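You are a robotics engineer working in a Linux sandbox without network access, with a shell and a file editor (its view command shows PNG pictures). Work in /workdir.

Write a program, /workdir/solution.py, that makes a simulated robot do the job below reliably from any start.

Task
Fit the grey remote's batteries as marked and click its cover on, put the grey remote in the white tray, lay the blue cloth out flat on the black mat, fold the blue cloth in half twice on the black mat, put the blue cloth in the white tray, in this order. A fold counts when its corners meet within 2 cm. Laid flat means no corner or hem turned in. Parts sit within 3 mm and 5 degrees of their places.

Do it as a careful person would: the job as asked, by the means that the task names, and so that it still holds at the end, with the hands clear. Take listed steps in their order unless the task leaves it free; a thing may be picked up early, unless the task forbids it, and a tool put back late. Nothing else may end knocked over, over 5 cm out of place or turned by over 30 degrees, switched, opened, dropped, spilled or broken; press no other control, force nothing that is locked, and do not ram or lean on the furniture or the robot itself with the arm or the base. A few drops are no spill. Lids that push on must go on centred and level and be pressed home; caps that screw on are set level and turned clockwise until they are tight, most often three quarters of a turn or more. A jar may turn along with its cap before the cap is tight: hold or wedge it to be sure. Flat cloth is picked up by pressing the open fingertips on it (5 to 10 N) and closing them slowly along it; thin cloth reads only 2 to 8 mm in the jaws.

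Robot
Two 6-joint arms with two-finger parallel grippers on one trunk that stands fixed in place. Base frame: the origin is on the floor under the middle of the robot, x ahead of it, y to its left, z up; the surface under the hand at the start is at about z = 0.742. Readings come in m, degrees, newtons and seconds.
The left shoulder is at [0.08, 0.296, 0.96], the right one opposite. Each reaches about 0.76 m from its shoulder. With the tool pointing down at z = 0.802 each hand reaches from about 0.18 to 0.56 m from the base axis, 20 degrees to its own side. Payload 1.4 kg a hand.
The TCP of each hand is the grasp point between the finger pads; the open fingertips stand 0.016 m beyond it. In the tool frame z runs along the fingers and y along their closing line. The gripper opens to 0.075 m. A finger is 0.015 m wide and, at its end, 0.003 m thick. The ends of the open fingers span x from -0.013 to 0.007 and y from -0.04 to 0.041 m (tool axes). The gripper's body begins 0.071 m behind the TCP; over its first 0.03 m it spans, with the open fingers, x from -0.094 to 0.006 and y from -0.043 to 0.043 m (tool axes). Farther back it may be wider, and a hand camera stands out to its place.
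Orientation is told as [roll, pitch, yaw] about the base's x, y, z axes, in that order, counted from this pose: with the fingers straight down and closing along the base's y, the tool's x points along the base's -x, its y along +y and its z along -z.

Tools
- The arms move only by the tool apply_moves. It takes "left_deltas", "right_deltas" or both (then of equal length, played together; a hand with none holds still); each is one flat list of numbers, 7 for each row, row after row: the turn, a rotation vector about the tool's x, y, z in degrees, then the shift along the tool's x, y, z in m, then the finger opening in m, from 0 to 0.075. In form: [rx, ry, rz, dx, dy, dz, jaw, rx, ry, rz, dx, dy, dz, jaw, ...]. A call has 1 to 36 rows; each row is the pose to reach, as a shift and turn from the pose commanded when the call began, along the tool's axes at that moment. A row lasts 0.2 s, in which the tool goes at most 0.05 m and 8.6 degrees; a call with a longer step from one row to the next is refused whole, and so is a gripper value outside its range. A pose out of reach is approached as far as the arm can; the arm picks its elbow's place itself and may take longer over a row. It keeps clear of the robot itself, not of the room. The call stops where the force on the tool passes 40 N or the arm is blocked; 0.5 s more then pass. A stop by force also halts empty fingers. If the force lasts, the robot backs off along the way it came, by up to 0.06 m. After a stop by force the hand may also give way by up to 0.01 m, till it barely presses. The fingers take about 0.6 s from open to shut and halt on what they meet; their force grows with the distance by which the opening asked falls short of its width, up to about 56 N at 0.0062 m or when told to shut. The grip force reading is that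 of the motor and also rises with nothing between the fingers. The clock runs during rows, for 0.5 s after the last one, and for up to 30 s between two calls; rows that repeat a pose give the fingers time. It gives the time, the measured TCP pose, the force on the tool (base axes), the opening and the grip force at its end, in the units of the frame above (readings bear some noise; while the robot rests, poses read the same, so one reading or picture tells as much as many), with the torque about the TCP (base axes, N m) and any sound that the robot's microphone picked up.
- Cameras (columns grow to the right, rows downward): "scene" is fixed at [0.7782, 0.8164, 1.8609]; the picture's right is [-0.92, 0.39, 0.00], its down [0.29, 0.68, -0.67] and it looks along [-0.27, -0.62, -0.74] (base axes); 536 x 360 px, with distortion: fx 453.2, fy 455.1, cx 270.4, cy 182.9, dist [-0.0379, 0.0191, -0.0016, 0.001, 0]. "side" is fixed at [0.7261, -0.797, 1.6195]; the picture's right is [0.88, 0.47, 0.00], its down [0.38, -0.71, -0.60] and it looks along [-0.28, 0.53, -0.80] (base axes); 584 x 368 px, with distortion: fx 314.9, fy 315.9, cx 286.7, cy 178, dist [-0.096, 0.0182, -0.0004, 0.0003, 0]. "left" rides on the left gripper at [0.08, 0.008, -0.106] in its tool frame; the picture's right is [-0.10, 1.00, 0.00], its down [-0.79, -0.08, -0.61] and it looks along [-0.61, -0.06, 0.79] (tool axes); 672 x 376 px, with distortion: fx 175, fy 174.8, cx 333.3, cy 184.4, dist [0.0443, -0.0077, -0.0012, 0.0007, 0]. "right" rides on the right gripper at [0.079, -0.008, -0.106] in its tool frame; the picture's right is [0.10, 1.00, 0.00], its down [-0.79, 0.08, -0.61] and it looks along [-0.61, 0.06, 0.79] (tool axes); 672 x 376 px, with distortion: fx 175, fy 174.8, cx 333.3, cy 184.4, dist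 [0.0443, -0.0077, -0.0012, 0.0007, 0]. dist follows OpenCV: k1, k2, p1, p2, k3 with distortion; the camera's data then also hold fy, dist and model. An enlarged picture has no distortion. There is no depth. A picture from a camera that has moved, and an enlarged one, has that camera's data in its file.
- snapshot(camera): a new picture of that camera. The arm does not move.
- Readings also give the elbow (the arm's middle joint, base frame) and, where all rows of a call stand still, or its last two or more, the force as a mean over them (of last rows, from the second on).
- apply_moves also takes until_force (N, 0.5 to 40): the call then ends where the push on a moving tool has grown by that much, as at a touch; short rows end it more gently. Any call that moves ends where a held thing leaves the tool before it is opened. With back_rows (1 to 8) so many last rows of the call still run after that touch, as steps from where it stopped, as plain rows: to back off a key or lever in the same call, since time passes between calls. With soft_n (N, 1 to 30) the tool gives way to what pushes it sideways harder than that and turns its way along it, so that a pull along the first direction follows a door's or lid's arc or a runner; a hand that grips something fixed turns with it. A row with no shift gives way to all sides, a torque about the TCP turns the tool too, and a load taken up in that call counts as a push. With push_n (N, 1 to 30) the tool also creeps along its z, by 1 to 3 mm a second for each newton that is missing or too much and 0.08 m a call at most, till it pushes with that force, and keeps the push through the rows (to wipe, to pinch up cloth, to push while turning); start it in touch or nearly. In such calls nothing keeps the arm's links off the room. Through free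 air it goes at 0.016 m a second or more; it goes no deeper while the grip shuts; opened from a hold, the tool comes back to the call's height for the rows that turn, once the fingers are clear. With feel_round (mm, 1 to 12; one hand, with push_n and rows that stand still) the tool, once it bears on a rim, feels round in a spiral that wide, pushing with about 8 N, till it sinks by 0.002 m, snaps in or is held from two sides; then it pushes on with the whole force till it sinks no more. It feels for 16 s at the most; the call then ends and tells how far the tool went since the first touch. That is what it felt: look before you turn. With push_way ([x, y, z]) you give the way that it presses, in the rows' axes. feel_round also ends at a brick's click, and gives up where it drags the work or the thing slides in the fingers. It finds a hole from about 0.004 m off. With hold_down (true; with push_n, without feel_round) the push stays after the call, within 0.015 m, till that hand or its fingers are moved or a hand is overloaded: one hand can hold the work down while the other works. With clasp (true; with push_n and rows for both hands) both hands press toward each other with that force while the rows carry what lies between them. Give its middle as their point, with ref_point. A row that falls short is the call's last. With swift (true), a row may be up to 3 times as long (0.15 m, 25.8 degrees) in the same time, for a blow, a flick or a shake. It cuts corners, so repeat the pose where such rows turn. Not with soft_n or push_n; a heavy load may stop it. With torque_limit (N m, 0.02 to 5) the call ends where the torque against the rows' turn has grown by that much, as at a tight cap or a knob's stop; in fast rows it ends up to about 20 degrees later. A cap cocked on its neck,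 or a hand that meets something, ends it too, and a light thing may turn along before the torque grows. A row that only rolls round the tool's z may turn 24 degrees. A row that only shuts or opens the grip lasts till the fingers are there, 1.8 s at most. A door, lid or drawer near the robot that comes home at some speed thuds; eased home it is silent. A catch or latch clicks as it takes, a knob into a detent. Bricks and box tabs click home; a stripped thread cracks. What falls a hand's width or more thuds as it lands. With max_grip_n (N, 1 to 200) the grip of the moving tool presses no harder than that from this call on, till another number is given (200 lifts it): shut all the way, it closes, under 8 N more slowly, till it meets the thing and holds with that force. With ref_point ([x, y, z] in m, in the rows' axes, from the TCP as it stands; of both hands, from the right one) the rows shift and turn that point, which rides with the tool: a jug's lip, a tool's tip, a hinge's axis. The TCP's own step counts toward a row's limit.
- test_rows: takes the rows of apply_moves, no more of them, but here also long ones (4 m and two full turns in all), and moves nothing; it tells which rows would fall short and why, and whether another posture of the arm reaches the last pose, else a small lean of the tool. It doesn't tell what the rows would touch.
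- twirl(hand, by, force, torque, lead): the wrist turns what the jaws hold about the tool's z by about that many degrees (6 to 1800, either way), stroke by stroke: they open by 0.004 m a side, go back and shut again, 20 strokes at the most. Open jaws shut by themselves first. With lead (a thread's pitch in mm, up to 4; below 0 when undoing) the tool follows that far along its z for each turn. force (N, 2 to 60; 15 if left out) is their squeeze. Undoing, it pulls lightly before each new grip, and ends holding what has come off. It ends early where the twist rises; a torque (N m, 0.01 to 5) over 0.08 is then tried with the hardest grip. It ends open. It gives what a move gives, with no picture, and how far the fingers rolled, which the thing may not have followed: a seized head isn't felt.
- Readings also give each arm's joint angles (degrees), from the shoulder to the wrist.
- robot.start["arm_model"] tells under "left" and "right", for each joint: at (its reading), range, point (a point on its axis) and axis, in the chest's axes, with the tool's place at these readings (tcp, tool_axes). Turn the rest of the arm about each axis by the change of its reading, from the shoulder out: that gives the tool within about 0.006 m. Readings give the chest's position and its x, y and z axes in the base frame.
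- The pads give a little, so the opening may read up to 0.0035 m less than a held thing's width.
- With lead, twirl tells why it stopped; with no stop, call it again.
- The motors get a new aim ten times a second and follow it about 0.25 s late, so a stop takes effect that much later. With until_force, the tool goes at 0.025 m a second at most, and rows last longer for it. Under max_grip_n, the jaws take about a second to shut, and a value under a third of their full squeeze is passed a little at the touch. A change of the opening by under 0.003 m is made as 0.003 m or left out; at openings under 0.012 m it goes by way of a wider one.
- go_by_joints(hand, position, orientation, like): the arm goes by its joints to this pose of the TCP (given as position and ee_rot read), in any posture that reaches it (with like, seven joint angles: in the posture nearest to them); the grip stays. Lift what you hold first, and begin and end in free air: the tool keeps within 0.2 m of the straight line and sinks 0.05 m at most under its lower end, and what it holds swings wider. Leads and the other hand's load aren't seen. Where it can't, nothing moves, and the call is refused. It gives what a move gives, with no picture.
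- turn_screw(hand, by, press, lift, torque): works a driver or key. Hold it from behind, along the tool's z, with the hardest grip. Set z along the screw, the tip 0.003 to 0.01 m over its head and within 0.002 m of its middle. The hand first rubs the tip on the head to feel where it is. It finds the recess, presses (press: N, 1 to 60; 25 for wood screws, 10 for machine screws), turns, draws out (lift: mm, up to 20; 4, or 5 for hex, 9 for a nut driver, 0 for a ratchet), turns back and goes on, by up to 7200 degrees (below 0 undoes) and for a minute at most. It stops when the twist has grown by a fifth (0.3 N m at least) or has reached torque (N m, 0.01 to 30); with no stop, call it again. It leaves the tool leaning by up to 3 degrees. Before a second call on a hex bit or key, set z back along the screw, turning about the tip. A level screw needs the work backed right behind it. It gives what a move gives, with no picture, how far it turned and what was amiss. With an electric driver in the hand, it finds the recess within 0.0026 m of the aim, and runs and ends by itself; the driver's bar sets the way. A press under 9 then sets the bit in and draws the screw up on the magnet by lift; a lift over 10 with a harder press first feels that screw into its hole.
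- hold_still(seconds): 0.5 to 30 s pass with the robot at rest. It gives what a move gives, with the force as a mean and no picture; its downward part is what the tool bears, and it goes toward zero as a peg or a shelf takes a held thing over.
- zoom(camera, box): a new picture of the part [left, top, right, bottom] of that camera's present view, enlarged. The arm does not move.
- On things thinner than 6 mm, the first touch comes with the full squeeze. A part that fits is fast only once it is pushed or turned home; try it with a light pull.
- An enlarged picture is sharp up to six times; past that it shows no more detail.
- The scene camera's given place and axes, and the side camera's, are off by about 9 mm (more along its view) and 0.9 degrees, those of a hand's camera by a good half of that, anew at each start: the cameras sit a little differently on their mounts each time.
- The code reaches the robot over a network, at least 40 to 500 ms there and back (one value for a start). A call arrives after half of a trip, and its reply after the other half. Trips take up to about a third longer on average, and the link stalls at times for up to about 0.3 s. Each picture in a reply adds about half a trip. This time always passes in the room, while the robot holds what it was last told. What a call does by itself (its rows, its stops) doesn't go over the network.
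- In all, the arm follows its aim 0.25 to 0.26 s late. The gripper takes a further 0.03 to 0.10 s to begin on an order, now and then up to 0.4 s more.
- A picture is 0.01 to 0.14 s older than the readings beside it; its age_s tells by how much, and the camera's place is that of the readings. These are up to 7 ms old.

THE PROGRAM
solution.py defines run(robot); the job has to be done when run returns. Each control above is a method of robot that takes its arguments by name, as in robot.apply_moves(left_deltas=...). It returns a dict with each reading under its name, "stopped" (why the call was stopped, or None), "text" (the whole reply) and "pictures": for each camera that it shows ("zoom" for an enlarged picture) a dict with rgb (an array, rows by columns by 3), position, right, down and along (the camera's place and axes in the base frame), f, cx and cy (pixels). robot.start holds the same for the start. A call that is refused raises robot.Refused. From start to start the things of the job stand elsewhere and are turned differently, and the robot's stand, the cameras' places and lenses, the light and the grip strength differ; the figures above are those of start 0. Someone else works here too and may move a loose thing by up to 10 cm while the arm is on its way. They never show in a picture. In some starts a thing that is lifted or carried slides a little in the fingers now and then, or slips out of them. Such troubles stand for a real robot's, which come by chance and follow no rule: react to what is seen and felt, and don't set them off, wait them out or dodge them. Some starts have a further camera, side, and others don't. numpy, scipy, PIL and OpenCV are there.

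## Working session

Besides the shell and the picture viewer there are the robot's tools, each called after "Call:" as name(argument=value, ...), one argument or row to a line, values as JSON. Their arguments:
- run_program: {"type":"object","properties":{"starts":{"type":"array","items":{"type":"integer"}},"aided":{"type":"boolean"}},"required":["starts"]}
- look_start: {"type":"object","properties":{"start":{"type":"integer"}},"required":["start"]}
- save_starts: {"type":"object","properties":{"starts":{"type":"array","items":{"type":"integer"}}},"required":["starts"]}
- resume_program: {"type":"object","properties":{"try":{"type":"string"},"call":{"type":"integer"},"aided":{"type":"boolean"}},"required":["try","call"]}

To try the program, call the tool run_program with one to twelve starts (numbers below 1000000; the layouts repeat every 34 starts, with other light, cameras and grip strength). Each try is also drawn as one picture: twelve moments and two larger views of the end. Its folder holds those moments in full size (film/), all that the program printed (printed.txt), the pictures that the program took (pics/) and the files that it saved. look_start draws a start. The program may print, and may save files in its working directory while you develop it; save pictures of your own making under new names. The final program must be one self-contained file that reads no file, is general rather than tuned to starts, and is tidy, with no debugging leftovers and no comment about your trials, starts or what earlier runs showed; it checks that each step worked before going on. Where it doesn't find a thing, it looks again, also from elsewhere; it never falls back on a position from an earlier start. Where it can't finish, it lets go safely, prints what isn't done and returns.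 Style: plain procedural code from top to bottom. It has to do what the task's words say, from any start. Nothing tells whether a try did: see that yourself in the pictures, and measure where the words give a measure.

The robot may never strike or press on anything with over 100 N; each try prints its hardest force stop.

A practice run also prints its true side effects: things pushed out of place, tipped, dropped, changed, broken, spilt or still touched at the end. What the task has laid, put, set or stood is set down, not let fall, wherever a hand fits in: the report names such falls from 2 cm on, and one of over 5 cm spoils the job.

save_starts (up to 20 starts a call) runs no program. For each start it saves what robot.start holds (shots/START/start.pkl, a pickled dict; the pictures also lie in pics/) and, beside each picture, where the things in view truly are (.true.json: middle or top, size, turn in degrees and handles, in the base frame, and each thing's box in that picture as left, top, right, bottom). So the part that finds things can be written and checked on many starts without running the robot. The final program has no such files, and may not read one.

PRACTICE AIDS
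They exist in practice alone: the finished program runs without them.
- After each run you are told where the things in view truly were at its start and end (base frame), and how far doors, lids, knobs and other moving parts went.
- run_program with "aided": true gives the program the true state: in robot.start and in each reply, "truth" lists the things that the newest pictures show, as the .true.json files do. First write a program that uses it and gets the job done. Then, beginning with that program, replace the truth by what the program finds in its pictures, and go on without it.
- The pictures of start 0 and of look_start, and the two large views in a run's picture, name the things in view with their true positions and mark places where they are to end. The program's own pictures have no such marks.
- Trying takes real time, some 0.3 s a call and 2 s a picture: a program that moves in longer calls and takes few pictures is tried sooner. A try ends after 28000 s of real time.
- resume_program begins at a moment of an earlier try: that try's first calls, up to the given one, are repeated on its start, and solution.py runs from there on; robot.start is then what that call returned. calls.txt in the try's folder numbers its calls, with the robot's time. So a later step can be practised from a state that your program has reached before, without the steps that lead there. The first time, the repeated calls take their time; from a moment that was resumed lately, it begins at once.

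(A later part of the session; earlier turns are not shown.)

```bash
cd /workdir; cat src/50_remote.py
```

```text
# ---------------------------------------------------------------- picking and placing

# For each thing: the pieces that are fitted, the half size, how far a first guess may be off, the scores from which it
# counts as spotted and as made out, the fingertips' height in its frame, its width in the jaws, their opening and squeeze.
THINGS = {
    "remote": SimpleNamespace(pieces=REMOTE, half=(0.085, 0.024), spread=(4, 4, 3, 0.7, 0.7, 4), score=0.8, share=0.35,
                              tips=0.008, width=0.048, opening=0.062, squeeze=45),
    "closed remote": SimpleNamespace(pieces=CLOSED_REMOTE, half=(0.085, 0.024), spread=(4, 4, 3, 0.7, 0.7, 4), score=0.8,
                                     share=0.2, tips=0.005, width=0.048, opening=0.066, squeeze=45),
    "cover": SimpleNamespace(pieces=COVER, half=(0.031, 0.024), spread=(4, 4, 3, 1, 1, 4), score=0.62, share=0.6,
                             tips=0.0035, width=0.048, opening=0.06, squeeze=25),
    "battery": SimpleNamespace(pieces=BATTERY, half=(0.025, 0.008), spread=(4, 4, 4, 0.01, 8, 8), score=0.3, share=0.65,
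                               tips=-0.0035, width=0.0143, opening=0.026, squeeze=30),
    "tray": SimpleNamespace(pieces=TRAY, half=(0.155, 0.105), spread=(15, 15, 1, 0.2, 0.2, 5), score=0.3, share=0.3)}
CARRY = 0.036  # things are carried this high above the table
WIDE = (0.007, 0.004, 0.002, 0.001, 0.0006)  # the reaches of a fit that starts from a rough guess
TILT = 9  # a part goes into the remote one end first, at this angle


def vantage_poses(hand):
    """Places from which a hand's camera sees its side of the table, the strip along the robot's platform included."""
    side = SIDE[hand]
    return [tool([x, side * y, z], side * yaw, lean) for x, y, z, yaw, lean in (
        (0.34, 0.38, 0.98, -80, 0), (0.37, 0.1, 0.98, 65, 0), (0.3, 0.2, 1.0, -10, 15), (0.4, 0.4, 1.0, 100, 5), (0.38, -0.02, 1.0, -60, 15))]


def table_cells(views):
    """The cells of the green top and of the mat, without the neighbouring tables."""
    grid = np.dstack([TABLE, np.full(TABLE.shape[:2], TABLE_Z)])
    green = sum(np.nan_to_num(sample(shades_of(view).green, project(view, grid))) > 0.06 for view in views) > 0
    green = cv2.morphologyEx(green.astype(np.uint8), cv2.MORPH_OPEN, np.ones((5, 5))) | within(S.mat, 0.22, 0.22)
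    _, labels, stats, _ = cv2.connectedComponentsWithStats(green)
    inside = carry(inv(S.mat), grid[labels == 1 + stats[1:, 4].argmax()])
    low, high = np.percentile(inside, 0.3, axis=0), np.percentile(inside, 99.7, axis=0)
    return within(S.mat @ shift((low + high) / 2), *(high - low)[:2] / 2)


def look_over(side=1):
    """Pictures of the mat and of the table to its left (1) or right (-1) from all cameras, as the arms stand."""
    area = box_corners((0.17, 0.7), (S.mat[1, 3] - 0.25 * side, S.mat[1, 3] + 0.55 * side), [TABLE_Z])
    return [look_closely(name, area) for name in S.fixed] + [look(hand) for hand in HANDS]


def spot(name, views):
    if name == "tray":
        return spot_tray(views, S.table & ~within(S.mat, 0.2, 0.2))
    if name == "cover":
        return spot_cover(views, S.table, S.place["remote"])
    if name == "battery":
        return spot_battery(views, S.table, [S.place["remote"] @ seat(slot) for slot in S.filled])
    return spot_remote(views, S.table)


def search(hand, name):
    """Find a thing on the table, looking from more and more places."""
    for each in HANDS:
        rise(each, 0.86)
    park(OTHER[hand])
    views = []
    for pose in vantage_poses(hand):
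        travel(hand, pose, pause=2)
        views = views + look_over(SIDE[hand])
        for trial in (views, views[-2:]):
            pose, score = spot(name, trial)
            DBG('search', name, np.round(place(pose), 3), round(yaw_of(pose)), round(score, 2))
            if score > THINGS[name].score:
                S.place[name], S.views = pose, trial
                return pose
    raise Failed(f"the {name} was not found")


def frame_of(name, pose, margin=0.012):
    half_x, half_y = np.add(THINGS[name].half, margin)
    return carry(pose, box_corners((-half_x, half_x), (-half_y, half_y), (0, 0.015)))


def upright(pose, up):
    """A battery's pose rolled about its axis so that its z is nearest to `up`."""
    local = pose[:3, :3].T @ up
    return pose @ turn(0, np.degrees(np.arctan2(-local[1], local[2])))


def make_out(name, view, pose):
    """The pose of a lying thing that fits the picture best, and the share of its edges that agree with it."""
    thing, fits = THINGS[name], []
    for guess in [pose] + [pose @ shift(sum(SLEEVE), 0, 0) @ turn(2, 180)] * (name == "battery"):
        guess = line_up([view], thing.pieces, guess, 0.012, (-6, -3, 0, 3, 6))
        fits.append(fit_pose([view], thing.pieces, guess, thing.spread, WIDE))
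    DBG('  fit', name, [round(float(f[1]), 2) for f in fits])
    return max(fits, key=lambda fit: fit[1] + (0.6 * cap_shows(view, fit[0]) if name == "battery" else 0))


def first(options, complaint):
    for option in options:
        return option
    raise Failed(complaint)


def can_lower(hand, pose):
    return all(reachable(hand, shift(0, 0, up) @ pose) for up in (0, 0.025, 0.05))


def grasps(hand, name, pose):
    """The poses from which the hand can take a thing, the plainest first."""
    thing, found = THINGS[name], []
    for flip, pitch, roll in box_corners((0, 180), range(-36, 37, 6), range(-24, 25, 8) if name == "battery" else [0]):
        lift = 0.006 * abs(np.sin(np.radians(pitch))) + 0.005 * abs(np.sin(np.radians(roll)))
        grasp = pose @ shift(-0.004 if "remote" in name else 0, 0, 0) @ turn(0, roll) @ shift(0, 0, thing.tips + lift)
        grasp = grasp @ by_tips(tool([0, 0, 0], flip, pitch))
        q = joints_for(hand, grasp)
        if not np.isnan(q).any():
            found.append((abs(pitch) + 0.8 * abs(roll) + 0.03 * abs(q[5]) + 0.5 * max(40 - q[2], 0), grasp))
    found.sort(key=lambda entry: entry[0])
    return (grasp for _, grasp in found if can_lower(hand, grasp))


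def in_hand(name, grasp, pose):
    held = inv(grasp) @ pose
    return upright(held, -Z) if name == "battery" else held


def plan(hand, name, pose, goals):
    """A grasp of the thing at `pose` with which the hand can also set it at one of the goals, and that goal."""
    for grasp in grasps(hand, name, pose) if len(goals) else ():
        for goal in goals:
            down = goal @ inv(in_hand(name, grasp, pose))
            label_in_view = name != "cover" or down[:3, 0] @ S.place["remote"][:3, 0] < 0
            tilts = [0] if "remote" in name else [0, TILT, -TILT]
            if label_in_view and all(can_lower(hand, down @ turn(1, tilt)) for tilt in tilts):
                return grasp, goal
    return None, None


def look_pose(hand, grasp, back, height):
    """A pose above a grasp from which the camera has a clear sight of the thing."""
    pose = shift(0, 0, height) @ grasp @ shift(back, 0, 0)
    pose = shift(max(0.2 - place(pose @ mount(hand))[0], 0), 0, 0) @ pose
    inward = unit(at_height(SHOULDER[hand] - place(pose), 0))
    options = (shift(k * inward) @ pose for k in (0, 0.015, -0.015, 0.03, -0.03, 0.05, -0.05))
    return first((option for option in options if reachable(hand, option, 2)), f"the {hand} hand cannot look there")


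def sight(hand, name, goals=()):
    """Go over a thing and measure its pose closely, searching anew if it is no longer where it was seen."""
    for _ in range(3):
        pose = search(hand, name) if S.place.get(name) is None else S.place[name]
        grasp = plan(hand, name, pose, goals)[0]
        if grasp is None:
            grasp = first(grasps(hand, name, pose), f"the {hand} hand cannot take the {name}")
        rise(hand, 0.8)
        glide(hand, look_pose(hand, grasp, 0.03 if "remote" in name else 0, 0.055), THINGS[name].opening, pause=2)
        view = look_closely(hand, frame_of(name, pose))
        pose, share = make_out(name, view, pose)
        keep_fit(view, [(pose, name)])
        S.place[name] = pose if share > THINGS[name].share else None
        if S.place[name] is not None:
            return view
    raise Failed(f"the {name} could not be made out closely")


def holds(hand, name):
    return THINGS[name].width - 0.005 < gap(hand) < THINGS[name].width + 0.003


def pick(hand, name, grasp):
    """Take up the thing that has just been sighted."""
    thing, pose = THINGS[name], S.place[name]
    S.place[name] = None
    glide(hand, shift(0, 0, 0.035) @ grasp)
    go(hand, shift(0, 0, 0.018) @ grasp, step=0.01, pause=1)
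    settle(hand, shift(0, 0, 0.018) @ grasp, 0.0015, 3)
    view = look_closely(hand, frame_of(name, pose))
    again, share = fit_pose([view], thing.pieces, pose, np.multiply(thing.spread, 0.4))
    keep_fit(view, [(again, name)]); DBG('  again', np.round(place(inv(pose) @ again) * 1000, 1), round(share, 2))
    in_sight = np.isfinite(sample(shades_of(view).light, project(view, frame_of(name, pose, -0.004)))).mean() > 0.7
    if in_sight and share < thing.share / 2:
        raise Failed(f"the {name} has moved")
    go(hand, grasp, step=0.006, pause=1)
    settle(hand, grasp, 0.0018, 2); show(hand, 'at grasp')
    if place(now(hand))[2] - grasp[2, 3] > 0.0035:
        raise Failed(f"a finger landed on something beside the {name}")
    grip(hand, 0, 1, max_grip_n=thing.squeeze)
    held = inv(now(hand)) @ pose
    held[1, 3] = 0
    S.load = SimpleNamespace(hand=hand, name=name, held=upright(held, -Z) if name == "battery" else held, back=now(hand))
    if not (holds(hand, name) and go(hand, shift(0, 0, CARRY) @ aim(hand), step=0.012) and holds(hand, name)):
        raise Failed(f"the {name} did not come up in the fingers")


def check_load():
    if not holds(S.load.hand, S.load.name):
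        raise Failed(f"the {S.load.name} slipped out of the fingers")


def release(wider=0.01):
    hand, S.load, width = S.load.hand, None, THINGS[S.load.name].width
    grip(hand, width + wider, 1)
    rise(hand, 0.8)
    resync(hand)


def put_down(goal):
    """Carry the held thing to a place, see how it lies in the fingers by now, and set it down."""
    load = S.load
    glide(load.hand, shift(0, 0, CARRY) @ goal @ inv(load.held), pause=1)
    check_load()
    pose = now(load.hand) @ load.held
    view = look_closely(load.hand, frame_of(load.name, pose))
    pose, share = fit_pose([view], THINGS[load.name].pieces, pose, (5, 0.5, 2, 0.3, 3, 0.7), WIDE)
    keep_fit(view, [(pose, load.name)]); DBG('  slid', np.round(place(inv(load.held) @ inv(now(load.hand)) @ pose) * 1000, 1))
    if share > THINGS[load.name].share / 2 and load.name != "battery":
        load.held = inv(now(load.hand)) @ pose
    down = goal @ inv(load.held)
    go(load.hand, shift(0, 0, 0.026) @ down, shift(0, 0, -0.002) @ down, step=0.008, pause=1); show(load.hand, 'put down')
    check_load()
    S.place[load.name] = goal
    release()


def recover():
    """After a mishap: take what is still held back to where it came from, let go and lift the hands clear."""
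    load = S.load
    if load and holds(load.hand, load.name):
        try:
            rise(load.hand, load.back[2, 3] - TIP + CARRY)
            glide(load.hand, shift(0, 0, CARRY) @ load.back)
            go(load.hand, load.back, step=0.008, pause=1)
        except Failed as trouble:
            print(trouble)
    if load:
        release()
    for hand in HANDS:
        rise(hand, 0.84)


def attempt(step, *arguments, tries=5):
    """Do a step, starting it afresh after each mishap."""
    for _ in range(tries):
        try:
            return step(*arguments)
        except Failed as trouble:
            print(f"{trouble}; trying again"); DBG('MISHAP', trouble)
            recover()
    raise Failed(f"too many mishaps")


def work_spots(name):
    """Free places on the mat for a thing, lying across the left arm's reach, the handiest first."""
    taken = overhead(S.views, MAT_Z + 0.006)[3] < -0.3
    taken &= within(S.mat, 0.2, 0.2) & ~within(S.place[name], *np.add(THINGS[name].half, 0.02))
    if name != "remote" and S.place.get("remote") is not None:
        taken |= within(S.place["remote"], 0.095, 0.035)
    taken = np.insert(TABLE[cv2.erode(taken.astype(np.uint8), np.ones((3, 3))) > 0], 2, 0, 1)
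    half, spots = np.array(THINGS[name].half), []
    for x, y, turned in box_corners(*[np.arange(-0.18, 0.19, 0.02)] * 2, (-110, -90, -70, 70, 90, 110)):
        point = carry(S.mat, [x, y, 0.007 if name == "battery" else 0])
        pose = shift(point) @ turn(2, heading(point - SHOULDER["left"]) + turned)
        if np.abs(carry(inv(S.mat), frame_of(name, pose, 0.008))[:, :2]).max() < MAT_SIZE / 2:
            spots.append((np.hypot(point[0] - 0.36, point[1] - 0.02) + 0.001 * abs(abs(turned) - 90), pose))
    spots.sort(key=lambda entry: entry[0])
    return [pose for _, pose in spots[:400] if not (np.abs(carry(inv(pose), taken)[:, :2]) < half + 0.025).all(1).any()][:30]


def move_to_mat(hand, name):
    """Move the thing that has just been sighted to a handy place on the mat."""
    grasp, goal = plan(hand, name, S.place[name], work_spots(name))
    if grasp is None:
        raise Failed(f"there is no free place for the {name}")
    pick(hand, name, grasp)
    put_down(goal)


def fetch(hand, name, goals):
    """Take a thing up so that it can be set at one of the goals, shifting it to a handier place first if need be."""
    for _ in range(2):
        sight(hand, name, goals)
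        grasp, goal = plan(hand, name, S.place[name], goals)
        if grasp is not None:
            pick(hand, name, grasp)
            return goal
        move_to_mat(hand, name)
    raise Failed(f"the {name} cannot be taken in a fitting way")


# ---------------------------------------------------------------- the remote

def seat(slot):
    """A battery's place in the slot (1 or -1), turned as that slot's marks say."""
    return shift(BAY, slot * SLOT, SEAT) @ turn(2, 0 if S.marks[slot] > 0 else 180)


def handy(remote):
    """Whether the remote lies wholly on the mat, with room for the left hand to work on it from either end."""
    on_mat = np.abs(carry(inv(S.mat), frame_of("remote", remote, 0))[:, :2]).max() < MAT_SIZE / 2
    bay = remote @ shift(BAY, 0, 0.03)
    return on_mat and all(can_lower("left", bay @ tool([0, 0, 0], flip)) for flip in (0, 180))


def ready_remote():
    """Sight the remote and, if it doesn't lie handy, move it."""
    view = sight("left", "remote")
    if not handy(S.place["remote"]):
        move_to_mat("left", "remote")
        view = sight("left", "remote")
    return view


def read_slots():
    """Read the way round that each slot's drawing asks for, looking from more places till it is plain."""
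    view = ready_remote()
    S.marks = {1: 0.0, -1: 0.0}
    for flip, back in ((0, 0), (180, 0), (0, 0.03), (180, 0.03), (0, -0.03)):
        for slot in S.marks:
            S.marks[slot] += read_marks(view, S.place["remote"], slot)
        DBG('marks', S.marks)
        if min(np.abs(list(S.marks.values()))) > 0.12:
            return
        glide("left", look_pose("left", S.place["remote"] @ tool([BAY, 0, 0.025], flip), back, 0.04), pause=2)
        view = look_closely("left", frame_of("remote", S.place["remote"]))
        S.place["remote"], _ = make_out("remote", view, S.place["remote"])
    raise Failed("the marks in the remote could not be read")


def without(view, name, pose):
    """The same view, with what a held thing hides left out."""
    mask = np.zeros(view.rgb.shape[:2], np.uint8)
    half_x, half_y = THINGS[name].half
    cover_up(mask, view, carry(pose, box_corners((-half_x, half_x), (-half_y, half_y), (-0.006, 0.006) if name == "battery" else (0, 0.012))))
    seen = SimpleNamespace(pale=np.where(cv2.dilate(mask, np.ones((5, 5))), np.nan, shades_of(view).pale))
    return SimpleNamespace(pose=view.pose, lens=view.lens, shades=seen)


def look_past_load():
    """Pictures of the held part and the remote under it: one with the part, and all of them without it."""
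    load, remote = S.load, S.place["remote"]
    part = now(load.hand) @ load.held
    frames = [np.vstack([frame_of(load.name, part, 0.005), carry(remote, box_corners((0.008, 0.08), (-0.025, 0.025), [0.015]))])]
    if load.name == "cover":
        frames.append(carry(remote, box_corners((-0.06, 0.01), (-0.02, 0.02), [0.022])))
    views = [look_closely(load.hand, frame) for frame in frames]
    return views[0], [without(view, load.name, part) for view in views]


def locate_remote(views, guess, reach):
    """The remote's pose under the held part. The cover hides the bay, so there the label leads."""
    spread = (2, 2, 1.5, 0.3, 0.3, 1.5)
    if S.load.name == "cover":
        guess, _ = fit_pose(views, [LABEL], line_up(views, [LABEL], guess, reach, (-3, 0, 3)), spread)
        return fit_pose(views, REMOTE, guess, spread, (0.0012, 0.0006))
    return fit_pose(views, REMOTE, line_up(views, REMOTE, guess, reach, (-3, 0, 3)), spread, (0.002, 0.001, 0.0006))


def measure_both(goal):
    """Measure the held part and the remote under it in the same picture."""
    load = S.load
    check_load()
    view, bare = look_past_load()
    part, share = fit_pose([view], THINGS[load.name].pieces, now(load.hand) @ load.held, (3, 0.5, 1, 0.3, 2, 1), WIDE)
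    remote, agreed = locate_remote(bare, S.place["remote"], 0.008)
    keep_fit(view, [(part, load.name), (remote, 'remote')])
    DBG('  over remote', np.round(place(inv(S.place['remote']) @ remote) * 1000, 1), round(agreed, 2), 'held', np.round(place(inv(now(load.hand)) @ part) * 1000, 1), round(share, 2))
    if share < 0.28 or agreed < 0.35:
        S.place["remote"] = None
        raise Failed(f"the {load.name} or the remote is not where it should be")
    load.held, S.place["remote"] = in_hand(load.name, now(load.hand), part), remote


def over(goal, along, height, tilt):
    """The tool pose that holds the load near its place on the remote, with the end toward the remote's +x tilted down."""
    middle = shift(place(goal))
    return S.place["remote"] @ shift(along, 0, height) @ middle @ turn(1, tilt) @ inv(middle) @ goal @ inv(S.load.held)


def snapped():
    return any("snap" in sound or "click" in sound for sound in S.heard)


def holds_fast(hand):
    """Pull lightly at the held part and see whether the remote comes along; if so, set it down again."""
    S.place["remote"], _ = locate_remote(look_past_load()[1], S.place["remote"], 0.008)
    low = now(hand)
    go(hand, shift(0, 0, 0.013) @ low, step=0.004, pause=1)
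    bare = look_past_load()[1]
    stayed, came = (locate_remote(bare, guess, 0.003)[1] for guess in (S.place["remote"], now(hand) @ inv(low) @ S.place["remote"]))
    DBG('  pull: stayed', round(stayed, 2), 'came', round(came, 2))
    if came > stayed:
        go(hand, low, step=0.004, pause=1)
    return came > stayed


def push_home(goal, short, forces):
    """Dip one end of the held part into the bay, slide it up to the bay's end, level it and press it in."""
    hand = S.load.hand
    glide(hand, over(goal, -short, 0.036, 0))
    for start in np.add(-short, (0, 0, -0.002, 0.002)):
        go(hand, over(goal, start, 0.028, TILT), step=0.008, pause=1)
        measure_both(goal)
        go(hand, over(goal, start, 0.019, TILT), step=0.005, pause=1)
        settle(hand, over(goal, start, 0.019, TILT), 0.0008, 4)
        S.heard.clear()
        go(hand, over(goal, start, 0.0105, TILT), step=0.003, pause=1); rec('dipped', goal)
        go(hand, over(goal, start + 0.006, 0.0105, TILT), step=0.002); rec('slid', goal)
        go(hand, *(over(goal, start + 0.006 + 0.002 * k, 0.0105 - 0.006 * k, TILT * (1 - k)) for k in np.linspace(0.2, 1, 5)), pause=1); rec('level', goal)
        for force in forces:
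            if snapped() or not press(hand, force):
                break
        press(hand, 0); rec('pressed %d' % force, goal)
        check_load()
        if holds_fast(hand) or snapped():
            return
        resync(hand)
    raise Failed(f"the {S.load.name} did not go into its place")


def seated(view, slot):
    place_of_it = S.place["remote"] @ seat(slot)
    pose, share = fit_pose([view], BATTERY, place_of_it, (2, 1, 2, 0.01, 3, 2))
    DBG('  seated', slot, np.round(place(inv(place_of_it) @ pose) * 1000, 1), round(share, 2))
    return share > 0.3 and np.linalg.norm(place(pose) - place(place_of_it)) < 0.004


def fit_battery(slot):
    if S.place.get("remote") is None:
        ready_remote()
    if slot not in S.filled:
        fetch("left", "battery", [S.place["remote"] @ seat(slot)])
        push_home(seat(slot), 0.0035, (12, 20))
        S.filled.append(slot)
        release(0.004)
    if not seated(ready_remote(), slot):
        S.filled.remove(slot)
        raise Failed("the battery is not in its slot")


def batteries_show(view, remote):
    points = carry(remote, box_corners(np.arange(0.02, 0.067, 0.002), (-SLOT, SLOT), [0.019]))
    return np.mean(np.nan_to_num(sample(shades_of(view).red, project(view, points))) > 0.2) > 0.15


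def fit_cover():
    if S.place.get("remote") is None:
        ready_remote()
    goal = fetch("left", "cover", [S.place["remote"] @ LID @ turn(2, flip) for flip in (0, 180)])
    push_home(inv(S.place["remote"]) @ goal, 0.006, (10, 20, 29))
    release()
    S.place["closed remote"] = S.place["remote"]
    if batteries_show(sight("left", "closed remote"), S.place["closed remote"]):
        S.place["remote"] = None
        raise Failed("the cover is not on")


def find_tray():
    """Spot the tray and fit its outline from above."""
    for _ in range(3):
        tray = search("right", "tray")
        reach = unit(at_height(place(tray) - SHOULDER["right"], 0))
        options = (tool(at_height(place(tray) - reach * back, z), heading(reach), 5) for back in (0.03, 0.06, 0.1, 0.14) for z in (1.0, 0.95))
        travel("right", first((pose for pose in options if reachable("right", pose)), "the tray is out of reach"), pause=2)
        views = [look("right")] + [look_closely(name, frame_of("tray", tray, 0.03)) for name in S.fixed]
        tray, share = fit_pose(views, TRAY, tray, THINGS["tray"].spread, (0.03, 0.015, 0.008))
        keep_fit(views[0], [(tray, 'tray')]); DBG('tray', place(tray), yaw_of(tray), share)
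        if share > THINGS["tray"].share:
            farther = tray[:3, 0] @ (place(tray) - place(S.mat)) > 0
            S.place["tray"] = tray if farther else tray @ turn(2, 180)
            return S.place["tray"]
    raise Failed("the tray could not be made out")


def stow_remote():
    """Set the remote across the end of the tray that is farther from the mat, or as near to that end as the arm reaches."""
    tray = find_tray()
    goals = [tray @ shift(along, 0, 0.004) @ turn(2, yaw) for along in (0.103, 0.09, 0.075, -0.103) for yaw in (90, -90)]
    for goals in (goals[:2], goals[:6], goals):
        if S.place.get("closed remote") is None:
            search("right", "closed remote")
        if plan("right", "closed remote", S.place["closed remote"], goals)[0] is not None:
            break
    goal = fetch("right", "closed remote", goals)
    put_down(goal)
    sight("right", "closed remote")
    inside = carry(inv(tray), frame_of("closed remote", S.place["closed remote"], 0))
    DBG('in tray', np.round(inside[::2], 3))
    if (np.abs(inside) > [0.155, 0.105, 0.028]).any():
        raise Failed("the remote does not lie in the tray")
```

```bash
cd /workdir; cat src/30_camera.py src/40_parts.py
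```

```text
# ---------------------------------------------------------------- cameras

def lens_of(picture):
    matrix = np.array([[picture["f"], 0, picture["cx"]], [0, picture.get("fy") or picture["f"], picture["cy"]], [0, 0, 1]])
    distortion = np.zeros(5) if picture.get("dist") is None else np.array(picture["dist"], float)
    return SimpleNamespace(matrix=matrix, distortion=distortion, size=np.array(picture["rgb"].shape[1::-1]))


def given_pose(picture):
    u, _, v = np.linalg.svd(np.column_stack([picture["right"], picture["down"], picture["along"]]))
    pose = shift(picture["position"])
    pose[:3, :3] = u @ v
    return pose


def mount(hand, errors=None):
    """The camera's true pose in the tool frame."""
    errors = S.errors[hand] if errors is None else errors
    return shift(errors[12:15] / 1000) @ twist(errors[15:18]) @ S.mount[hand]


def camera(name):
    """A view without a picture: where a camera now stands, and its lens."""
    pose = now(name) @ mount(name) if name in HANDS else S.fixed[name]
    return SimpleNamespace(name=name, pose=pose, lens=S.lens[name])


def view_of(name, picture):
    if name in HANDS:
        note_joints(name, given_pose(picture) @ inv(S.mount[name]))
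    view = camera(name)
    view.rgb, view.lens = picture["rgb"], lens_of(picture)
    view.arms = {hand: (S.link[hand].copy(), gap(hand)) for hand in HANDS}
    return view


def look(name):
    return view_of(name, S.robot.snapshot(camera=name)["pictures"][name])


def look_closely(name, points):
    """An enlarged picture that holds the given points, as far as the camera sees them."""
    view = camera(name)
    pixels = project(view, points)
    pixels = np.clip(pixels[np.isfinite(pixels[:, 0])], 0, view.lens.size)
    if not len(pixels):
        return look(name)
    low, high = pixels.min(0), pixels.max(0)
    half = view.lens.size / 2 * np.clip(((high - low + 2) / view.lens.size).max(), 1 / 6, 1)
    if half[0] > view.lens.size[0] / 2.4:
        return look(name)
    middle = np.clip((low + high) / 2, half, view.lens.size - half)
    box = [int(round(v)) for v in (*(middle - half), *(middle + half))]
    return view_of(name, S.robot.zoom(camera=name, box=box)["pictures"]["zoom"])


def pixels_of(lens, local):
    """Pixels of points given in the camera's own axes; NaN far outside its field."""
    depth = np.where(local[..., 2] > 0.35 * np.linalg.norm(local, axis=-1), local[..., 2], np.nan)
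    x, y = local[..., 0] / depth, local[..., 1] / depth
    k1, k2, p1, p2, k3 = lens.distortion
    r2 = x * x + y * y
    scale = 1 + r2 * (k1 + r2 * (k2 + r2 * k3))
    x, y = x * scale + 2 * p1 * x * y + p2 * (r2 + 2 * x * x), y * scale + p1 * (r2 + 2 * y * y) + 2 * p2 * x * y
    return np.stack([lens.matrix[0, 0] * x + lens.matrix[0, 2], lens.matrix[1, 1] * y + lens.matrix[1, 2]], -1)


def project(view, points):
    return pixels_of(view.lens, carry(inv(view.pose), points))


def rays(view, pixels):
    flat = cv2.undistortPoints(np.asarray(pixels, float).reshape(-1, 1, 2), view.lens.matrix, view.lens.distortion)[:, 0]
    return unit(np.column_stack([flat, np.ones(len(flat))]) @ view.pose[:3, :3].T)


def on_plane(view, pixels, z):
    along = rays(view, pixels)
    return place(view.pose) + along * ((z - view.pose[2, 3]) / along[:, 2:])


def sample(image, pixels):
    """Image values at pixels; NaN outside the picture."""
    pixels = np.nan_to_num(pixels, nan=-9.0)
    return map_coordinates(image, [pixels[..., 1], pixels[..., 0]], order=1, cval=np.nan, output=np.float32)


def gripper_hulls(opening):
    """Convex pieces, in the tool frame, that enclose the fingers and the gripper's body."""
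    fingers = [np.vstack([box_corners((-0.009, 0.008), (side * (opening / 2 - 0.001), side * (opening / 2 + 0.005)), [TIP + 0.001]),
                          box_corners((-0.075, 0.01), (side * (opening / 2 - 0.002), side * (opening / 2 + 0.04)), [-0.06])])
               for side in (-1, 1)]
    return fingers + [box_corners((-0.096, 0.008), (-0.05, 0.05), (-0.05, -0.2))]


def cover_up(mask, view, hull):
    """Mark the pixels that a convex body hides."""
    mixed = hull[:, None, None] + (hull[None, :, None] - hull[:, None, None]) * np.linspace(0, 0.5, 7)[:, None]
    pixels = project(view, mixed.reshape(-1, 3))
    pixels = pixels[np.isfinite(pixels[:, 0])]
    if len(pixels) > 2:
        cv2.fillConvexPoly(mask, cv2.convexHull(np.round(pixels).astype(np.int32)), 1)


def hidden_by_robot(view):
    """Mask of the pixels that the grippers, the arms and their platform may hide."""
    mask = np.zeros(view.rgb.shape[:2], np.uint8)
    for hand, (q, opening) in view.arms.items():
        pose = true_pose(hand, q)
        hulls = [carry(pose, hull) for hull in gripper_hulls(opening)]
        if hand != view.name:
            ball = box_corners(*[(-0.035, 0.035)] * 3)
            joints = chain(hand, q)[1]
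            hulls += [np.vstack([ball + a, ball + b]) for a, b in zip(joints[:4], joints[1:5])]
            hulls.append(carry(pose, box_corners((0, 0.1), (-0.02, 0.02), (-0.09, -0.14))))
        else:
            hulls += [carry(footing(hand, S.errors[hand]), box_corners((0.05, 0.167), (y, y + 0.11), PLATFORM[:, 2]))
                      for y in np.arange(-0.44, 0.4, 0.11)]
        for hull in hulls:
            cover_up(mask, view, hull)
    return mask > 0


def shades(view, blur=0.8):
    """Brightness and colour shares of a picture, NaN where the robot hides the room."""
    rgb = cv2.GaussianBlur(view.rgb.astype(np.float32), (0, 0), blur) / S.tint[view.name] + 2
    rgb[hidden_by_robot(view)] = np.nan
    red, green, blue = np.moveaxis(rgb / rgb.sum(2, keepdims=True), 2, 0)
    greenness = green - (red + blue) / 2
    return SimpleNamespace(light=rgb.mean(2), green=greenness, blue=blue - red - 0.35 * greenness, red=red - green,
                           pale=rgb.min(2) / np.nanpercentile(rgb[::4, ::4, 1], 80))


def outline(size_x, size_y, count, margin=0.03):
    """Points along the edges of a centred rectangle, and the outward direction at each."""
    along = np.linspace(margin - 0.5, 0.5 - margin, count)
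    points, outward = [], []
    for direction in (X, Y, -X, -Y):
        points.append((direction / 2 + np.outer(along, np.cross(Z, direction))) * [size_x, size_y, 0])
        outward.append(np.tile(direction, (count, 1)))
    return np.vstack(points), np.vstack(outward)


def find_edges(image, middle, normal, reach):
    """Where the image rises most steeply along each normal, within `reach` pixels, and by how much."""
    offsets = np.arange(-reach - 2, reach + 2.1, 0.5)
    profile = sample(image, middle[:, None] + offsets[:, None] * normal[:, None])
    slope = np.nan_to_num(profile[:, 4:] - profile[:, :-4])
    best = slope.argmax(1)
    near = np.abs(np.arange(slope.shape[1]) - best[:, None]) < 5
    weight = np.clip(slope - 0.6 * slope.max(1, keepdims=True), 0, None) * near
    offset = (weight * offsets[2:-2]).sum(1) / (weight.sum(1) + 1e-9)
    usable = (best > 0) & (best < slope.shape[1] - 1) & np.isfinite(profile).all(1)
    return middle + offset[:, None] * normal, np.where(usable, slope.max(1), 0)


def edge_misses(view, pose, points, found, normal):
    return np.nan_to_num(((project(view, carry(pose, points)) - found) * normal).sum(1))


# ---------------------------------------------------------------- calibration on the mat

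ERROR_MEAN = np.r_[0, 0, 0.2, -1, 0, 0, -4, 0, -0.5, 0, -0.85, 0, np.zeros(6)]
ERROR_SPREAD = np.r_[0.4, 0.4, 0.4, 2.2, 2.2, 2.2, 20, 20, 4, 0.3, 0.4, 1, 4, 4, 4, 0.3, 0.3, 0.3]
MAT_EDGE, MAT_OUT = outline(MAT_SIZE, MAT_SIZE, 60)
MAT_EDGE[:, 2] = TABLE_Z - MAT_Z  # the outline that shows is the mat's foot


def mat_contrast(view, green, pose, band=0.014):
    """How well a mat at `pose` shows as a colourless square within the green top."""
    outer = sample(green, project(view, carry(pose, MAT_EDGE + band * MAT_OUT)))
    inner = sample(green, project(view, carry(pose, MAT_EDGE - band * MAT_OUT)))
    return np.nansum(np.clip(outer, 0, 0.07) - np.clip(inner, 0, 0.07))


def mat_edges(view, seen, pose, reach):
    image = seen.green if reach > 4 else np.log(seen.light)
    middle = project(view, carry(pose, MAT_EDGE))
    along = unit(project(view, carry(pose, MAT_EDGE + 0.001 * np.cross(Z, MAT_OUT))) - middle)
    normal = along[:, ::-1] * [-1, 1]
    found, strength = find_edges(image, middle, normal, reach)
    good = (strength > 0) & (sample(seen.green, found + 3 * normal) > 0.045) & (np.abs(sample(seen.green, found - 3 * normal)) < 0.035)
    return MAT_EDGE[good], found[good], normal[good]


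def learn_tint(view):
    """The mat is grey, so its colour in a picture is the camera's colour cast."""
    pixels = project(view, carry(S.mat, MAT_EDGE * 0.9))
    colour = np.array([np.nanmedian(sample(view.rgb[..., k], pixels)) for k in range(3)], np.float32)
    S.tint[view.name] = colour / colour.mean()


def pose_from_mat(view, reaches=(10, 5, 2.5, 2.5)):
    """The camera pose at which the mat's edges fit the picture, and how firmly they fix it; None if they don't."""
    seen, step = shades(view), np.zeros(6)
    trial = SimpleNamespace(lens=view.lens, pose=view.pose)

    def misses(step):
        trial.pose = view.pose @ nudge(step)
        return np.r_[edge_misses(trial, S.mat, *edges), step / [50, 50, 50, 10, 10, 10]]

    for reach in reaches:
        trial.pose = view.pose @ nudge(step)
        edges = mat_edges(trial, seen, S.mat, reach)
        if len(edges[0]) < 50:
            return None
        fit = least_squares(misses, step, loss="cauchy", f_scale=reach / 8)
        step = fit.x
    if np.median(np.abs(fit.fun)) > 0.3:
        return None
    spread = np.linalg.inv(fit.jac.T @ fit.jac) * 0.3 ** 2 + np.diag([0.3, 0.3, 0.3, 0.06, 0.06, 0.06]) ** 2
    return view.pose @ nudge(step), np.linalg.cholesky(np.linalg.inv(spread)).T


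def find_mat(views):
    """Search the table for the mat in the fixed cameras' pictures, then correct their poses by it."""
    cell = 0.005
    xs, ys = np.arange(0, 1.0, cell), np.arange(-0.7, 0.7, cell)
    grid = np.stack([*np.meshgrid(xs, ys), np.full((len(ys), len(xs)), MAT_Z)], -1)
    green = sum(np.nan_to_num(np.clip(sample(shades(view).green, project(view, grid)), 0, 0.07) - 0.035) for view in views)
    best = (-np.inf, None)
    for yaw in range(-45, 45, 3):
        kernel = np.zeros((131, 131), np.float32)
        for size, value in ((MAT_SIZE + 0.05, 1), (MAT_SIZE, -1), (MAT_SIZE - 0.05, -0.15)):
            corners = cv2.boxPoints(((65, 65), (size / cell, size / cell), yaw))
            cv2.fillConvexPoly(kernel, np.round(corners).astype(np.int32), value)
        _, score, _, (i, j) = cv2.minMaxLoc(cv2.filter2D(green, -1, kernel, borderType=cv2.BORDER_CONSTANT))
        if score > best[0]:
            best = (score, shift(xs[i], ys[j], MAT_Z) @ turn(2, yaw))
    S.mat = best[1]
    for reach in (10, 5):
        edges = [(view, mat_edges(view, shades(view), S.mat, reach)) for view in views]
        fit = least_squares(lambda v: np.concatenate([v / 99] + [edge_misses(view, S.mat @ nudge([*v[:2], 0, 0, 0, v[2]]), *found)
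                                                               for view, found in edges]), np.zeros(3), loss="soft_l1", f_scale=3)
        S.mat = S.mat @ nudge([*fit.x[:2], 0, 0, 0, fit.x[2]])
    fits = {view.name: pose_from_mat(view) for view in views}
    for view in views:
        learn_tint(view)
    S.fixed.update({name: fit[0] for name, fit in fits.items() if fit})
    return any(fits.values())


def park(hand, jaw=None):
    travel(hand, tool([0.27, 0.42 * SIDE[hand], 1.0], 10 * SIDE[hand], 10), jaw)


def calibration_poses(hand):
    """Poses of very unlike attitudes, each placed so that the hand's camera sees much of the mat."""
    side, edge = SIDE[hand], carry(S.mat, MAT_EDGE[::4])
    towards = heading(place(S.mat) - SHOULDER[hand])
    spots = box_corners(np.arange(0.3, 0.56, 0.06), side * np.arange(-0.12, 0.25, 0.06), (0.89, 0.94, 1.0))

    def edges_in_view(pose):
        trial = SimpleNamespace(lens=S.lens[hand], pose=pose @ mount(hand))
        pixels = project(trial, edge) / trial.lens.size
        inside = (np.abs(pixels - 0.5) < 0.47).all(1) & ((pixels[:, 1] < 0.42) | (np.abs(pixels[:, 0] - 0.5) > 0.24))
        return np.sqrt(inside.reshape(4, -1).sum(1)).sum()

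    for twisted, lean, sideways in ((0, 10, 0), (-45, 20, 15), (-90, -15, -15), (-40, -25, 0),
                                    (0, -20, -25), (45, -15, 20), (90, 0, -10), (20, 25, 0)):
        attitude = turn(2, towards + side * twisted) @ turn(0, side * sideways) @ tool([0, 0, 0], 0, lean)
        poses = [pose for pose in (shift(spot) @ attitude for spot in spots) if room(hand, pose) > 6]
        if poses:
            yield max(poses, key=edges_in_view)


def calibrate(hand):
    """Fit the arm's joint offsets and its mount and camera errors to several views of the mat."""
    sightings = []

    def misses(errors):
        parts = [(errors - ERROR_MEAN) / ERROR_SPREAD]
        for q, pose, weight in sightings:
            off = inv(pose) @ true_pose(hand, q, errors) @ mount(hand, errors)
            parts.append(weight @ np.r_[place(off) * 1000, twist_of(off)])
        return np.concatenate(parts)

    for pose in list(calibration_poses(hand)):
        travel(hand, pose, pause=3)
        view = look(hand)
        if not sightings:
            green, q, start = shades(view, 2).green, S.link[hand], view.pose
            guesses = [true_pose(hand, q + np.r_[0, 0, 0, offset]) @ mount(hand) for offset in box_corners(*[range(-6, 7, 2)] * 3)]
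            view.pose = max(guesses, key=lambda guess: mat_contrast(SimpleNamespace(lens=view.lens, pose=guess), green, S.mat))
        fit = pose_from_mat(view)
        if fit:
            view.pose = fit[0]
            learn_tint(view)
            sightings.append((S.link[hand].copy(), *fit))
            S.errors[hand] = least_squares(misses, S.errors[hand], loss="soft_l1", f_scale=2, x_scale=ERROR_SPREAD, max_nfev=12).x
    DBG('calib', hand, len(sightings), np.round(S.errors[hand], 2), np.round(np.abs(misses(S.errors[hand])[18:]).reshape(-1, 6).max(1), 1))
    if len(sightings) < 3:
        raise Failed(f"the {hand} camera could not be calibrated on the mat")


def get_bearings():
    for hand in HANDS:
        resync(hand)
    follow({hand: swing(hand, tool([0.27, 0.42 * SIDE[hand], 1.0], 10 * SIDE[hand], 10)) for hand in HANDS}, pause=2)
    if not find_mat([look(name) for name in S.fixed]):
        raise Failed("the black mat was not found")
    for hand in ("right", "left"):
        calibrate(hand)
        park(hand)


# ---------------------------------------------------------------- fitting the rigid things to pictures

def shades_of(view):
    if not hasattr(view, "shades"):
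        view.shades = shades(view)
    return view.shades


def block(xs, ys, zs):
    """A box or a level rectangle, given in mm, that is paler than what lies around it."""
    corners = box_corners(xs, ys, zs) / 1000

    def outline_from(eye):
        flat = (corners[:, :2] - eye[:2]) / (eye[2] - corners[:, 2:])
        return corners[cv2.convexHull(flat.astype(np.float32), returnPoints=False)[:, 0]]

    return SimpleNamespace(shade="pale", outline=outline_from)


def red_sleeve(eye):
    """The outline of a battery's red part, as seen from a point given in the battery's own axes."""
    half = np.arccos(min(RADIUS / np.hypot(*eye[1:]), 1))
    front = np.arctan2(eye[2], eye[1]) + np.linspace(-half, half, 15)
    back = front[-1] + np.linspace(0, 2 * np.pi - 2 * half, 15) if eye[0] < SLEEVE[0] else front[::-1]
    return np.array([(x, RADIUS * np.cos(a), RADIUS * np.sin(a)) for x, arc in zip(SLEEVE, (back, front)) for a in arc])


def cap_shows(view, pose):
    """How plainly the sides of a battery's silver cap stand out where they should be, from 0 to 1."""
    eye = carry(inv(pose), place(view.pose))
    side = unit(np.cross(X, eye))
    seen, steps = shades_of(view), []
    for out in (side, -side):
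        inner, outer = (project(view, carry(pose, np.outer(np.linspace(0.013, 0.022, 10), X) + out * (RADIUS + k))) for k in (-0.0018, 0.0012))
        steps.append(np.linalg.norm([weight * (sample(image, inner) - sample(image, outer))
                                     for image, weight in ((np.log(seen.light), 2), (seen.green, 18), (seen.blue, 12))], axis=0))
    return np.minimum(np.nan_to_num(steps, nan=0.3), 1).mean()


def silhouette(view, pose, piece, spacing=5):
    """Points of a piece along its outline in a picture, their pixels and the inward normals."""
    corners = piece.outline(carry(inv(pose), place(view.pose)))
    corners = np.vstack([corners, corners[:1]])
    pixels = project(view, carry(pose, corners))
    if not np.isfinite(pixels).all():
        return np.zeros((0, 3)), np.zeros((0, 2)), np.zeros((0, 2))
    sides = np.diff(pixels, axis=0)
    length = np.r_[0, np.cumsum(np.linalg.norm(sides, axis=1))]
    stations = np.arange(spacing / 2, length[-1], spacing)
    points = np.column_stack([np.interp(stations, length, corners[:, k]) for k in range(3)])
    inward = np.sign(cv2.contourArea(pixels.astype(np.float32), True)) * np.array([-1, 1])
    return points, project(view, carry(pose, points)), unit(sides)[np.searchsorted(length, stations) - 1][:, ::-1] * inward


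def piece_edges(view, pose, pieces, reach):
    """The edges found in a picture within `reach` metres of the pieces' outlines, and how many were looked for."""
    scale = view.lens.matrix[0, 0] / carry(inv(view.pose), place(pose))[2]
    rows, sought = [], 0
    for piece in pieces:
        points, middle, normal = silhouette(view, pose, piece)
        image = getattr(shades_of(view), piece.shade)
        found, strength = find_edges(image, middle, normal, np.clip(np.round(reach * scale), 2, 40))
        rows.append(np.column_stack([points, found, normal, np.minimum(strength / 0.1, 1) / scale * 1000])[strength > 0.025])
        sought += np.isfinite(sample(image, middle)).sum()
    rows = np.vstack(rows)
    return (rows[:, :3], rows[:, 3:5], rows[:, 5:7]), rows[:, 7], sought


def line_up(views, pieces, pose, reach, yaws=(0,)):
    """The pose, shifted by up to `reach` over the table and turned by one of the yaws, at which most edges show."""
    steps = np.arange(-reach, reach + 1e-6, reach / 7)
    offsets, best = box_corners(steps, steps, [0]), (-np.inf, pose)
    for yaw in yaws:
        trial, score = pose @ turn(2, yaw), -np.linalg.norm(offsets, axis=1) / reach
        for view in views:
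            across = 0.12 * reach * view.lens.matrix[0, 0] / carry(inv(view.pose), place(pose))[2]
            for piece in pieces:
                points, _, normal = silhouette(view, trial, piece, 8)
                pixels, image = project(view, carry(trial, points + offsets[:, None])), getattr(shades_of(view), piece.shade)
                step = sample(image, pixels + across * normal) - sample(image, pixels - across * normal)
                score = score + np.nansum(np.clip(step / 0.08, -0.3, 1), axis=1)
        if score.max() > best[0]:
            best = (score.max(), trial @ shift(offsets[score.argmax()]))
    return best[1]


def fit_pose(views, pieces, pose, spread, reaches=(0.003, 0.0015, 0.001, 0.0006)):
    """Refine a thing's pose on its edges. spread: how far it may be off, in mm and degrees along its own axes.

    Returns the pose and the share of the edges in view that agree with it."""
    step, spread = np.zeros(6), np.asarray(spread, float)

    def misses(step, reach):
        trial = pose @ nudge(step * spread)
        off = np.concatenate([edge_misses(view, trial, *edges) * weight for view, (edges, weight, _) in zip(views, sightings)])
        soft = 250 * reach
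        return np.r_[np.sign(off) * np.sqrt(np.log1p((off / soft) ** 2)), step]

    for reach in reaches:
        sightings = [piece_edges(view, pose @ nudge(step * spread), pieces, reach) for view in views]
        fit = least_squares(misses, step, args=(reach,), max_nfev=15)
        step = fit.x
    return pose @ nudge(step * spread), (np.abs(fit.fun[:-6]) < 0.9).sum() / max(sum(s[2] for s in sightings), 30)


# The remote and the cover have their origin under their middle, a battery in its middle with x toward plus.
BAY = 0.043  # the middle of the bay, along the remote
SLOT = 0.009  # each slot's distance from the remote's middle line
RADIUS, SLEEVE = 0.00715, (-0.025, 0.0105)  # a battery's radius, and where its red part begins and ends
SEAT = 0.0127  # the height of a fitted battery's axis
LID = shift(BAY, 0, 0.0106)  # the fitted cover's place
LABEL = block((-51.9, -8.8), (-11, 11), [22])
REMOTE = [LABEL, block((12.5, 16.8), (-16.5, 16.5), [17.3]), block((69.2, 73.5), (-16.5, 16.5), [17.3]),
          block((17, 69), (-1.35, 1.35), [12]), block((12, 74), (17, 23.5), [10.7]), block((12, 74), (-17, -23.5), [10.7])]
CLOSED_REMOTE = [LABEL, block((-83, 83), (-23, 23), (5, 17))]
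COVER = [block((-30.1, 30.1), (-23.6, 23.6), [11.4])]
BATTERY = [SimpleNamespace(shade="red", outline=red_sleeve)]
TRAY = [block((-155, 155), (-105, 105), (0, 25))]


# ---------------------------------------------------------------- finding the things on the table

CELL = 0.002
TABLE = np.stack([*np.meshgrid(np.arange(0.12, 0.8, CELL), np.arange(-0.74, 0.7, CELL))], -1)


def overhead(views, z):
    """Maps of the table as from above, at the height z: where it looks grey, red, white or black. 0 where unknown."""
    grid = np.dstack([TABLE, np.full(TABLE.shape[:2], z)])
    layers = []
    for view in views:
        seen, pixels = shades_of(view), project(view, grid)
        light, green, blue, red = (sample(getattr(seen, name), pixels) for name in ("light", "green", "blue", "red"))
        if (green > 0.05).sum() < 500:
            continue
        light /= np.median(light[green > 0.05])
        grey = np.minimum((0.045 - np.abs(green)) / 0.015, np.minimum((0.075 + blue) / 0.02, (light - 0.72) / 0.12))
        kinds = np.clip([grey, (red - 0.22) / 0.08, np.log(light) / 0.4 - 0.8, np.minimum((0.85 - light) / 0.1, (0.2 - red) / 0.05)], -1, 1)
        weight = (np.nan_to_num(blue, nan=1) < 0.075) * (2 if view.name in HANDS else 1)
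        layers.append((np.nan_to_num(kinds) * weight, weight))
    return (sum(kinds for kinds, _ in layers) / (sum(weight for _, weight in layers) + 0.2)).astype(np.float32)


def stencil(boxes, yaw):
    """A kernel that adds up the means over boxes, each given as (x0, x1, half width, weight) in metres."""
    reach = max(np.hypot(max(-x0, x1), half) for x0, x1, half, _ in boxes) // CELL + 1
    steps = np.arange(-reach, reach + 1) * CELL
    x, y = np.moveaxis(np.stack(np.meshgrid(steps, steps), -1) @ turn(2, yaw)[:2, :2], 2, 0)
    masks = [np.clip(np.minimum(np.minimum(x - x0, x1 - x), half - np.abs(y)) / CELL + 0.5, 0, 1) for x0, x1, half, _ in boxes]
    return sum(mask / mask.sum() * box[3] for mask, box in zip(masks, boxes)).astype(np.float32)


def best_match(parts, yaws, allowed, z):
    """The pose and score of the best fit of (map, boxes) pairs among the allowed cells."""
    rows, columns = np.nonzero(allowed)
    window = np.s_[max(rows.min() - 110, 0):rows.max() + 110, max(columns.min() - 110, 0):columns.max() + 110]
    best = (None, -np.inf)
    for yaw in yaws:
        scores = sum(cv2.filter2D(image[window], -1, stencil(boxes, yaw), borderType=cv2.BORDER_CONSTANT) for image, boxes in parts)
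        _, score, _, (i, j) = cv2.minMaxLoc(scores, allowed[window].astype(np.uint8))
        if score > best[1]:
            best = (shift(*TABLE[window][j, i], z) @ turn(2, yaw), score)
    return best


def within(pose, half_x, half_y):
    """The table's cells inside a rectangle about a pose."""
    return (np.abs((TABLE - pose[:2, 3]) @ turn(2, yaw_of(pose))[:2, :2]) < [half_x, half_y]).all(2)


def spot_remote(views, allowed):
    grey, red, white, _ = overhead(views, TABLE_Z + 0.02)
    parts = [(np.maximum(grey, red), [(-0.085, 0.085, 0.024, 1.6), (-0.093, 0.093, 0.033, -1.4)]),
             (white, [(-0.052, -0.009, 0.011, 0.6), (-0.075, 0.075, 0.021, -0.6)])]
    return best_match(parts, range(0, 360, 5), allowed, TABLE_Z)


def spot_cover(views, allowed, remote):
    grey = np.where(within(remote, 0.088, 0.027), -1, overhead(views, TABLE_Z + 0.011)[0]).astype(np.float32)
    return best_match([(grey, [(-0.0305, 0.0305, 0.024, 1.4), (-0.039, 0.039, 0.032, -1.2)])], range(0, 180, 5), allowed, TABLE_Z)


def spot_battery(views, allowed, fitted):
    grey, red, _, _ = overhead(views, TABLE_Z + 0.009)
    for pose in fitted:
        red[within(pose, 0.033, 0.013)] = -1
    parts = [(red, [(-0.025, 0.0105, 0.007, 0.85), (-0.031, 0.017, 0.012, -0.7)]), (grey, [(0.011, 0.024, 0.006, 0.04)])]
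    return best_match(parts, range(0, 360, 10), allowed, TABLE_Z + 0.007)


def spot_tray(views, allowed):
    white = overhead(views, TABLE_Z + 0.012)[2]
    return best_match([(white, [(-0.155, 0.155, 0.105, 2.0), (-0.175, 0.175, 0.125, -1.8)])], range(0, 180, 4), allowed, TABLE_Z)


def printed_marks():
    """The drawing on a slot's floor, at 5 pixels a mm about the slot's middle, with its plus end on the right."""
    ink = np.zeros((61, 241), np.float32)
    for x0, x1, y0, y1 in ((-21.8, 18.7, -4.7, -4.7), (-21.8, 18.7, 4.7, 4.7), (-21.8, -21.8, -4.7, 4.7), (18.7, 18.7, -4.7, 4.7),
                           (19, 21.4, -1.4, 1.4), (10.2, 15, 1, 1.6), (12.3, 12.9, -0.6, 3.2), (-18.7, -13, -0.2, 0.4)):
        ink[round(28.5 + 5 * y0):round(32.5 + 5 * y1), round(118.5 + 5 * x0):round(122.5 + 5 * x1)] = 1
    return cv2.GaussianBlur(ink, (0, 0), 1.5)


def read_marks(view, remote, slot):
    """How much better the slot's drawing fits with plus toward the remote's +x than the other way round."""
    x, y = np.meshgrid(np.arange(-128, 129) / 5000, np.arange(-38, 39) / 5000)
    floor = carry(remote, np.dstack([BAY + x, slot * SLOT + y, np.full(x.shape, 0.0055)]))
    light = np.log(np.nan_to_num(sample(shades_of(view).light, project(view, floor)), nan=1))
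    light = np.uint8(np.clip(128 + 80 * (light - np.median(light)), 0, 255))
    ink = np.minimum(np.abs(light - cv2.medianBlur(light, 31).astype(np.float32)), 20)
    inner = np.s_[14:-14, :]
    scores = [cv2.matchTemplate(ink[inner], np.ascontiguousarray(marks[inner]), cv2.TM_CCOEFF_NORMED).max()
              for marks in (printed_marks(), printed_marks()[::-1, ::-1])]
    return scores[0] - scores[1]
```

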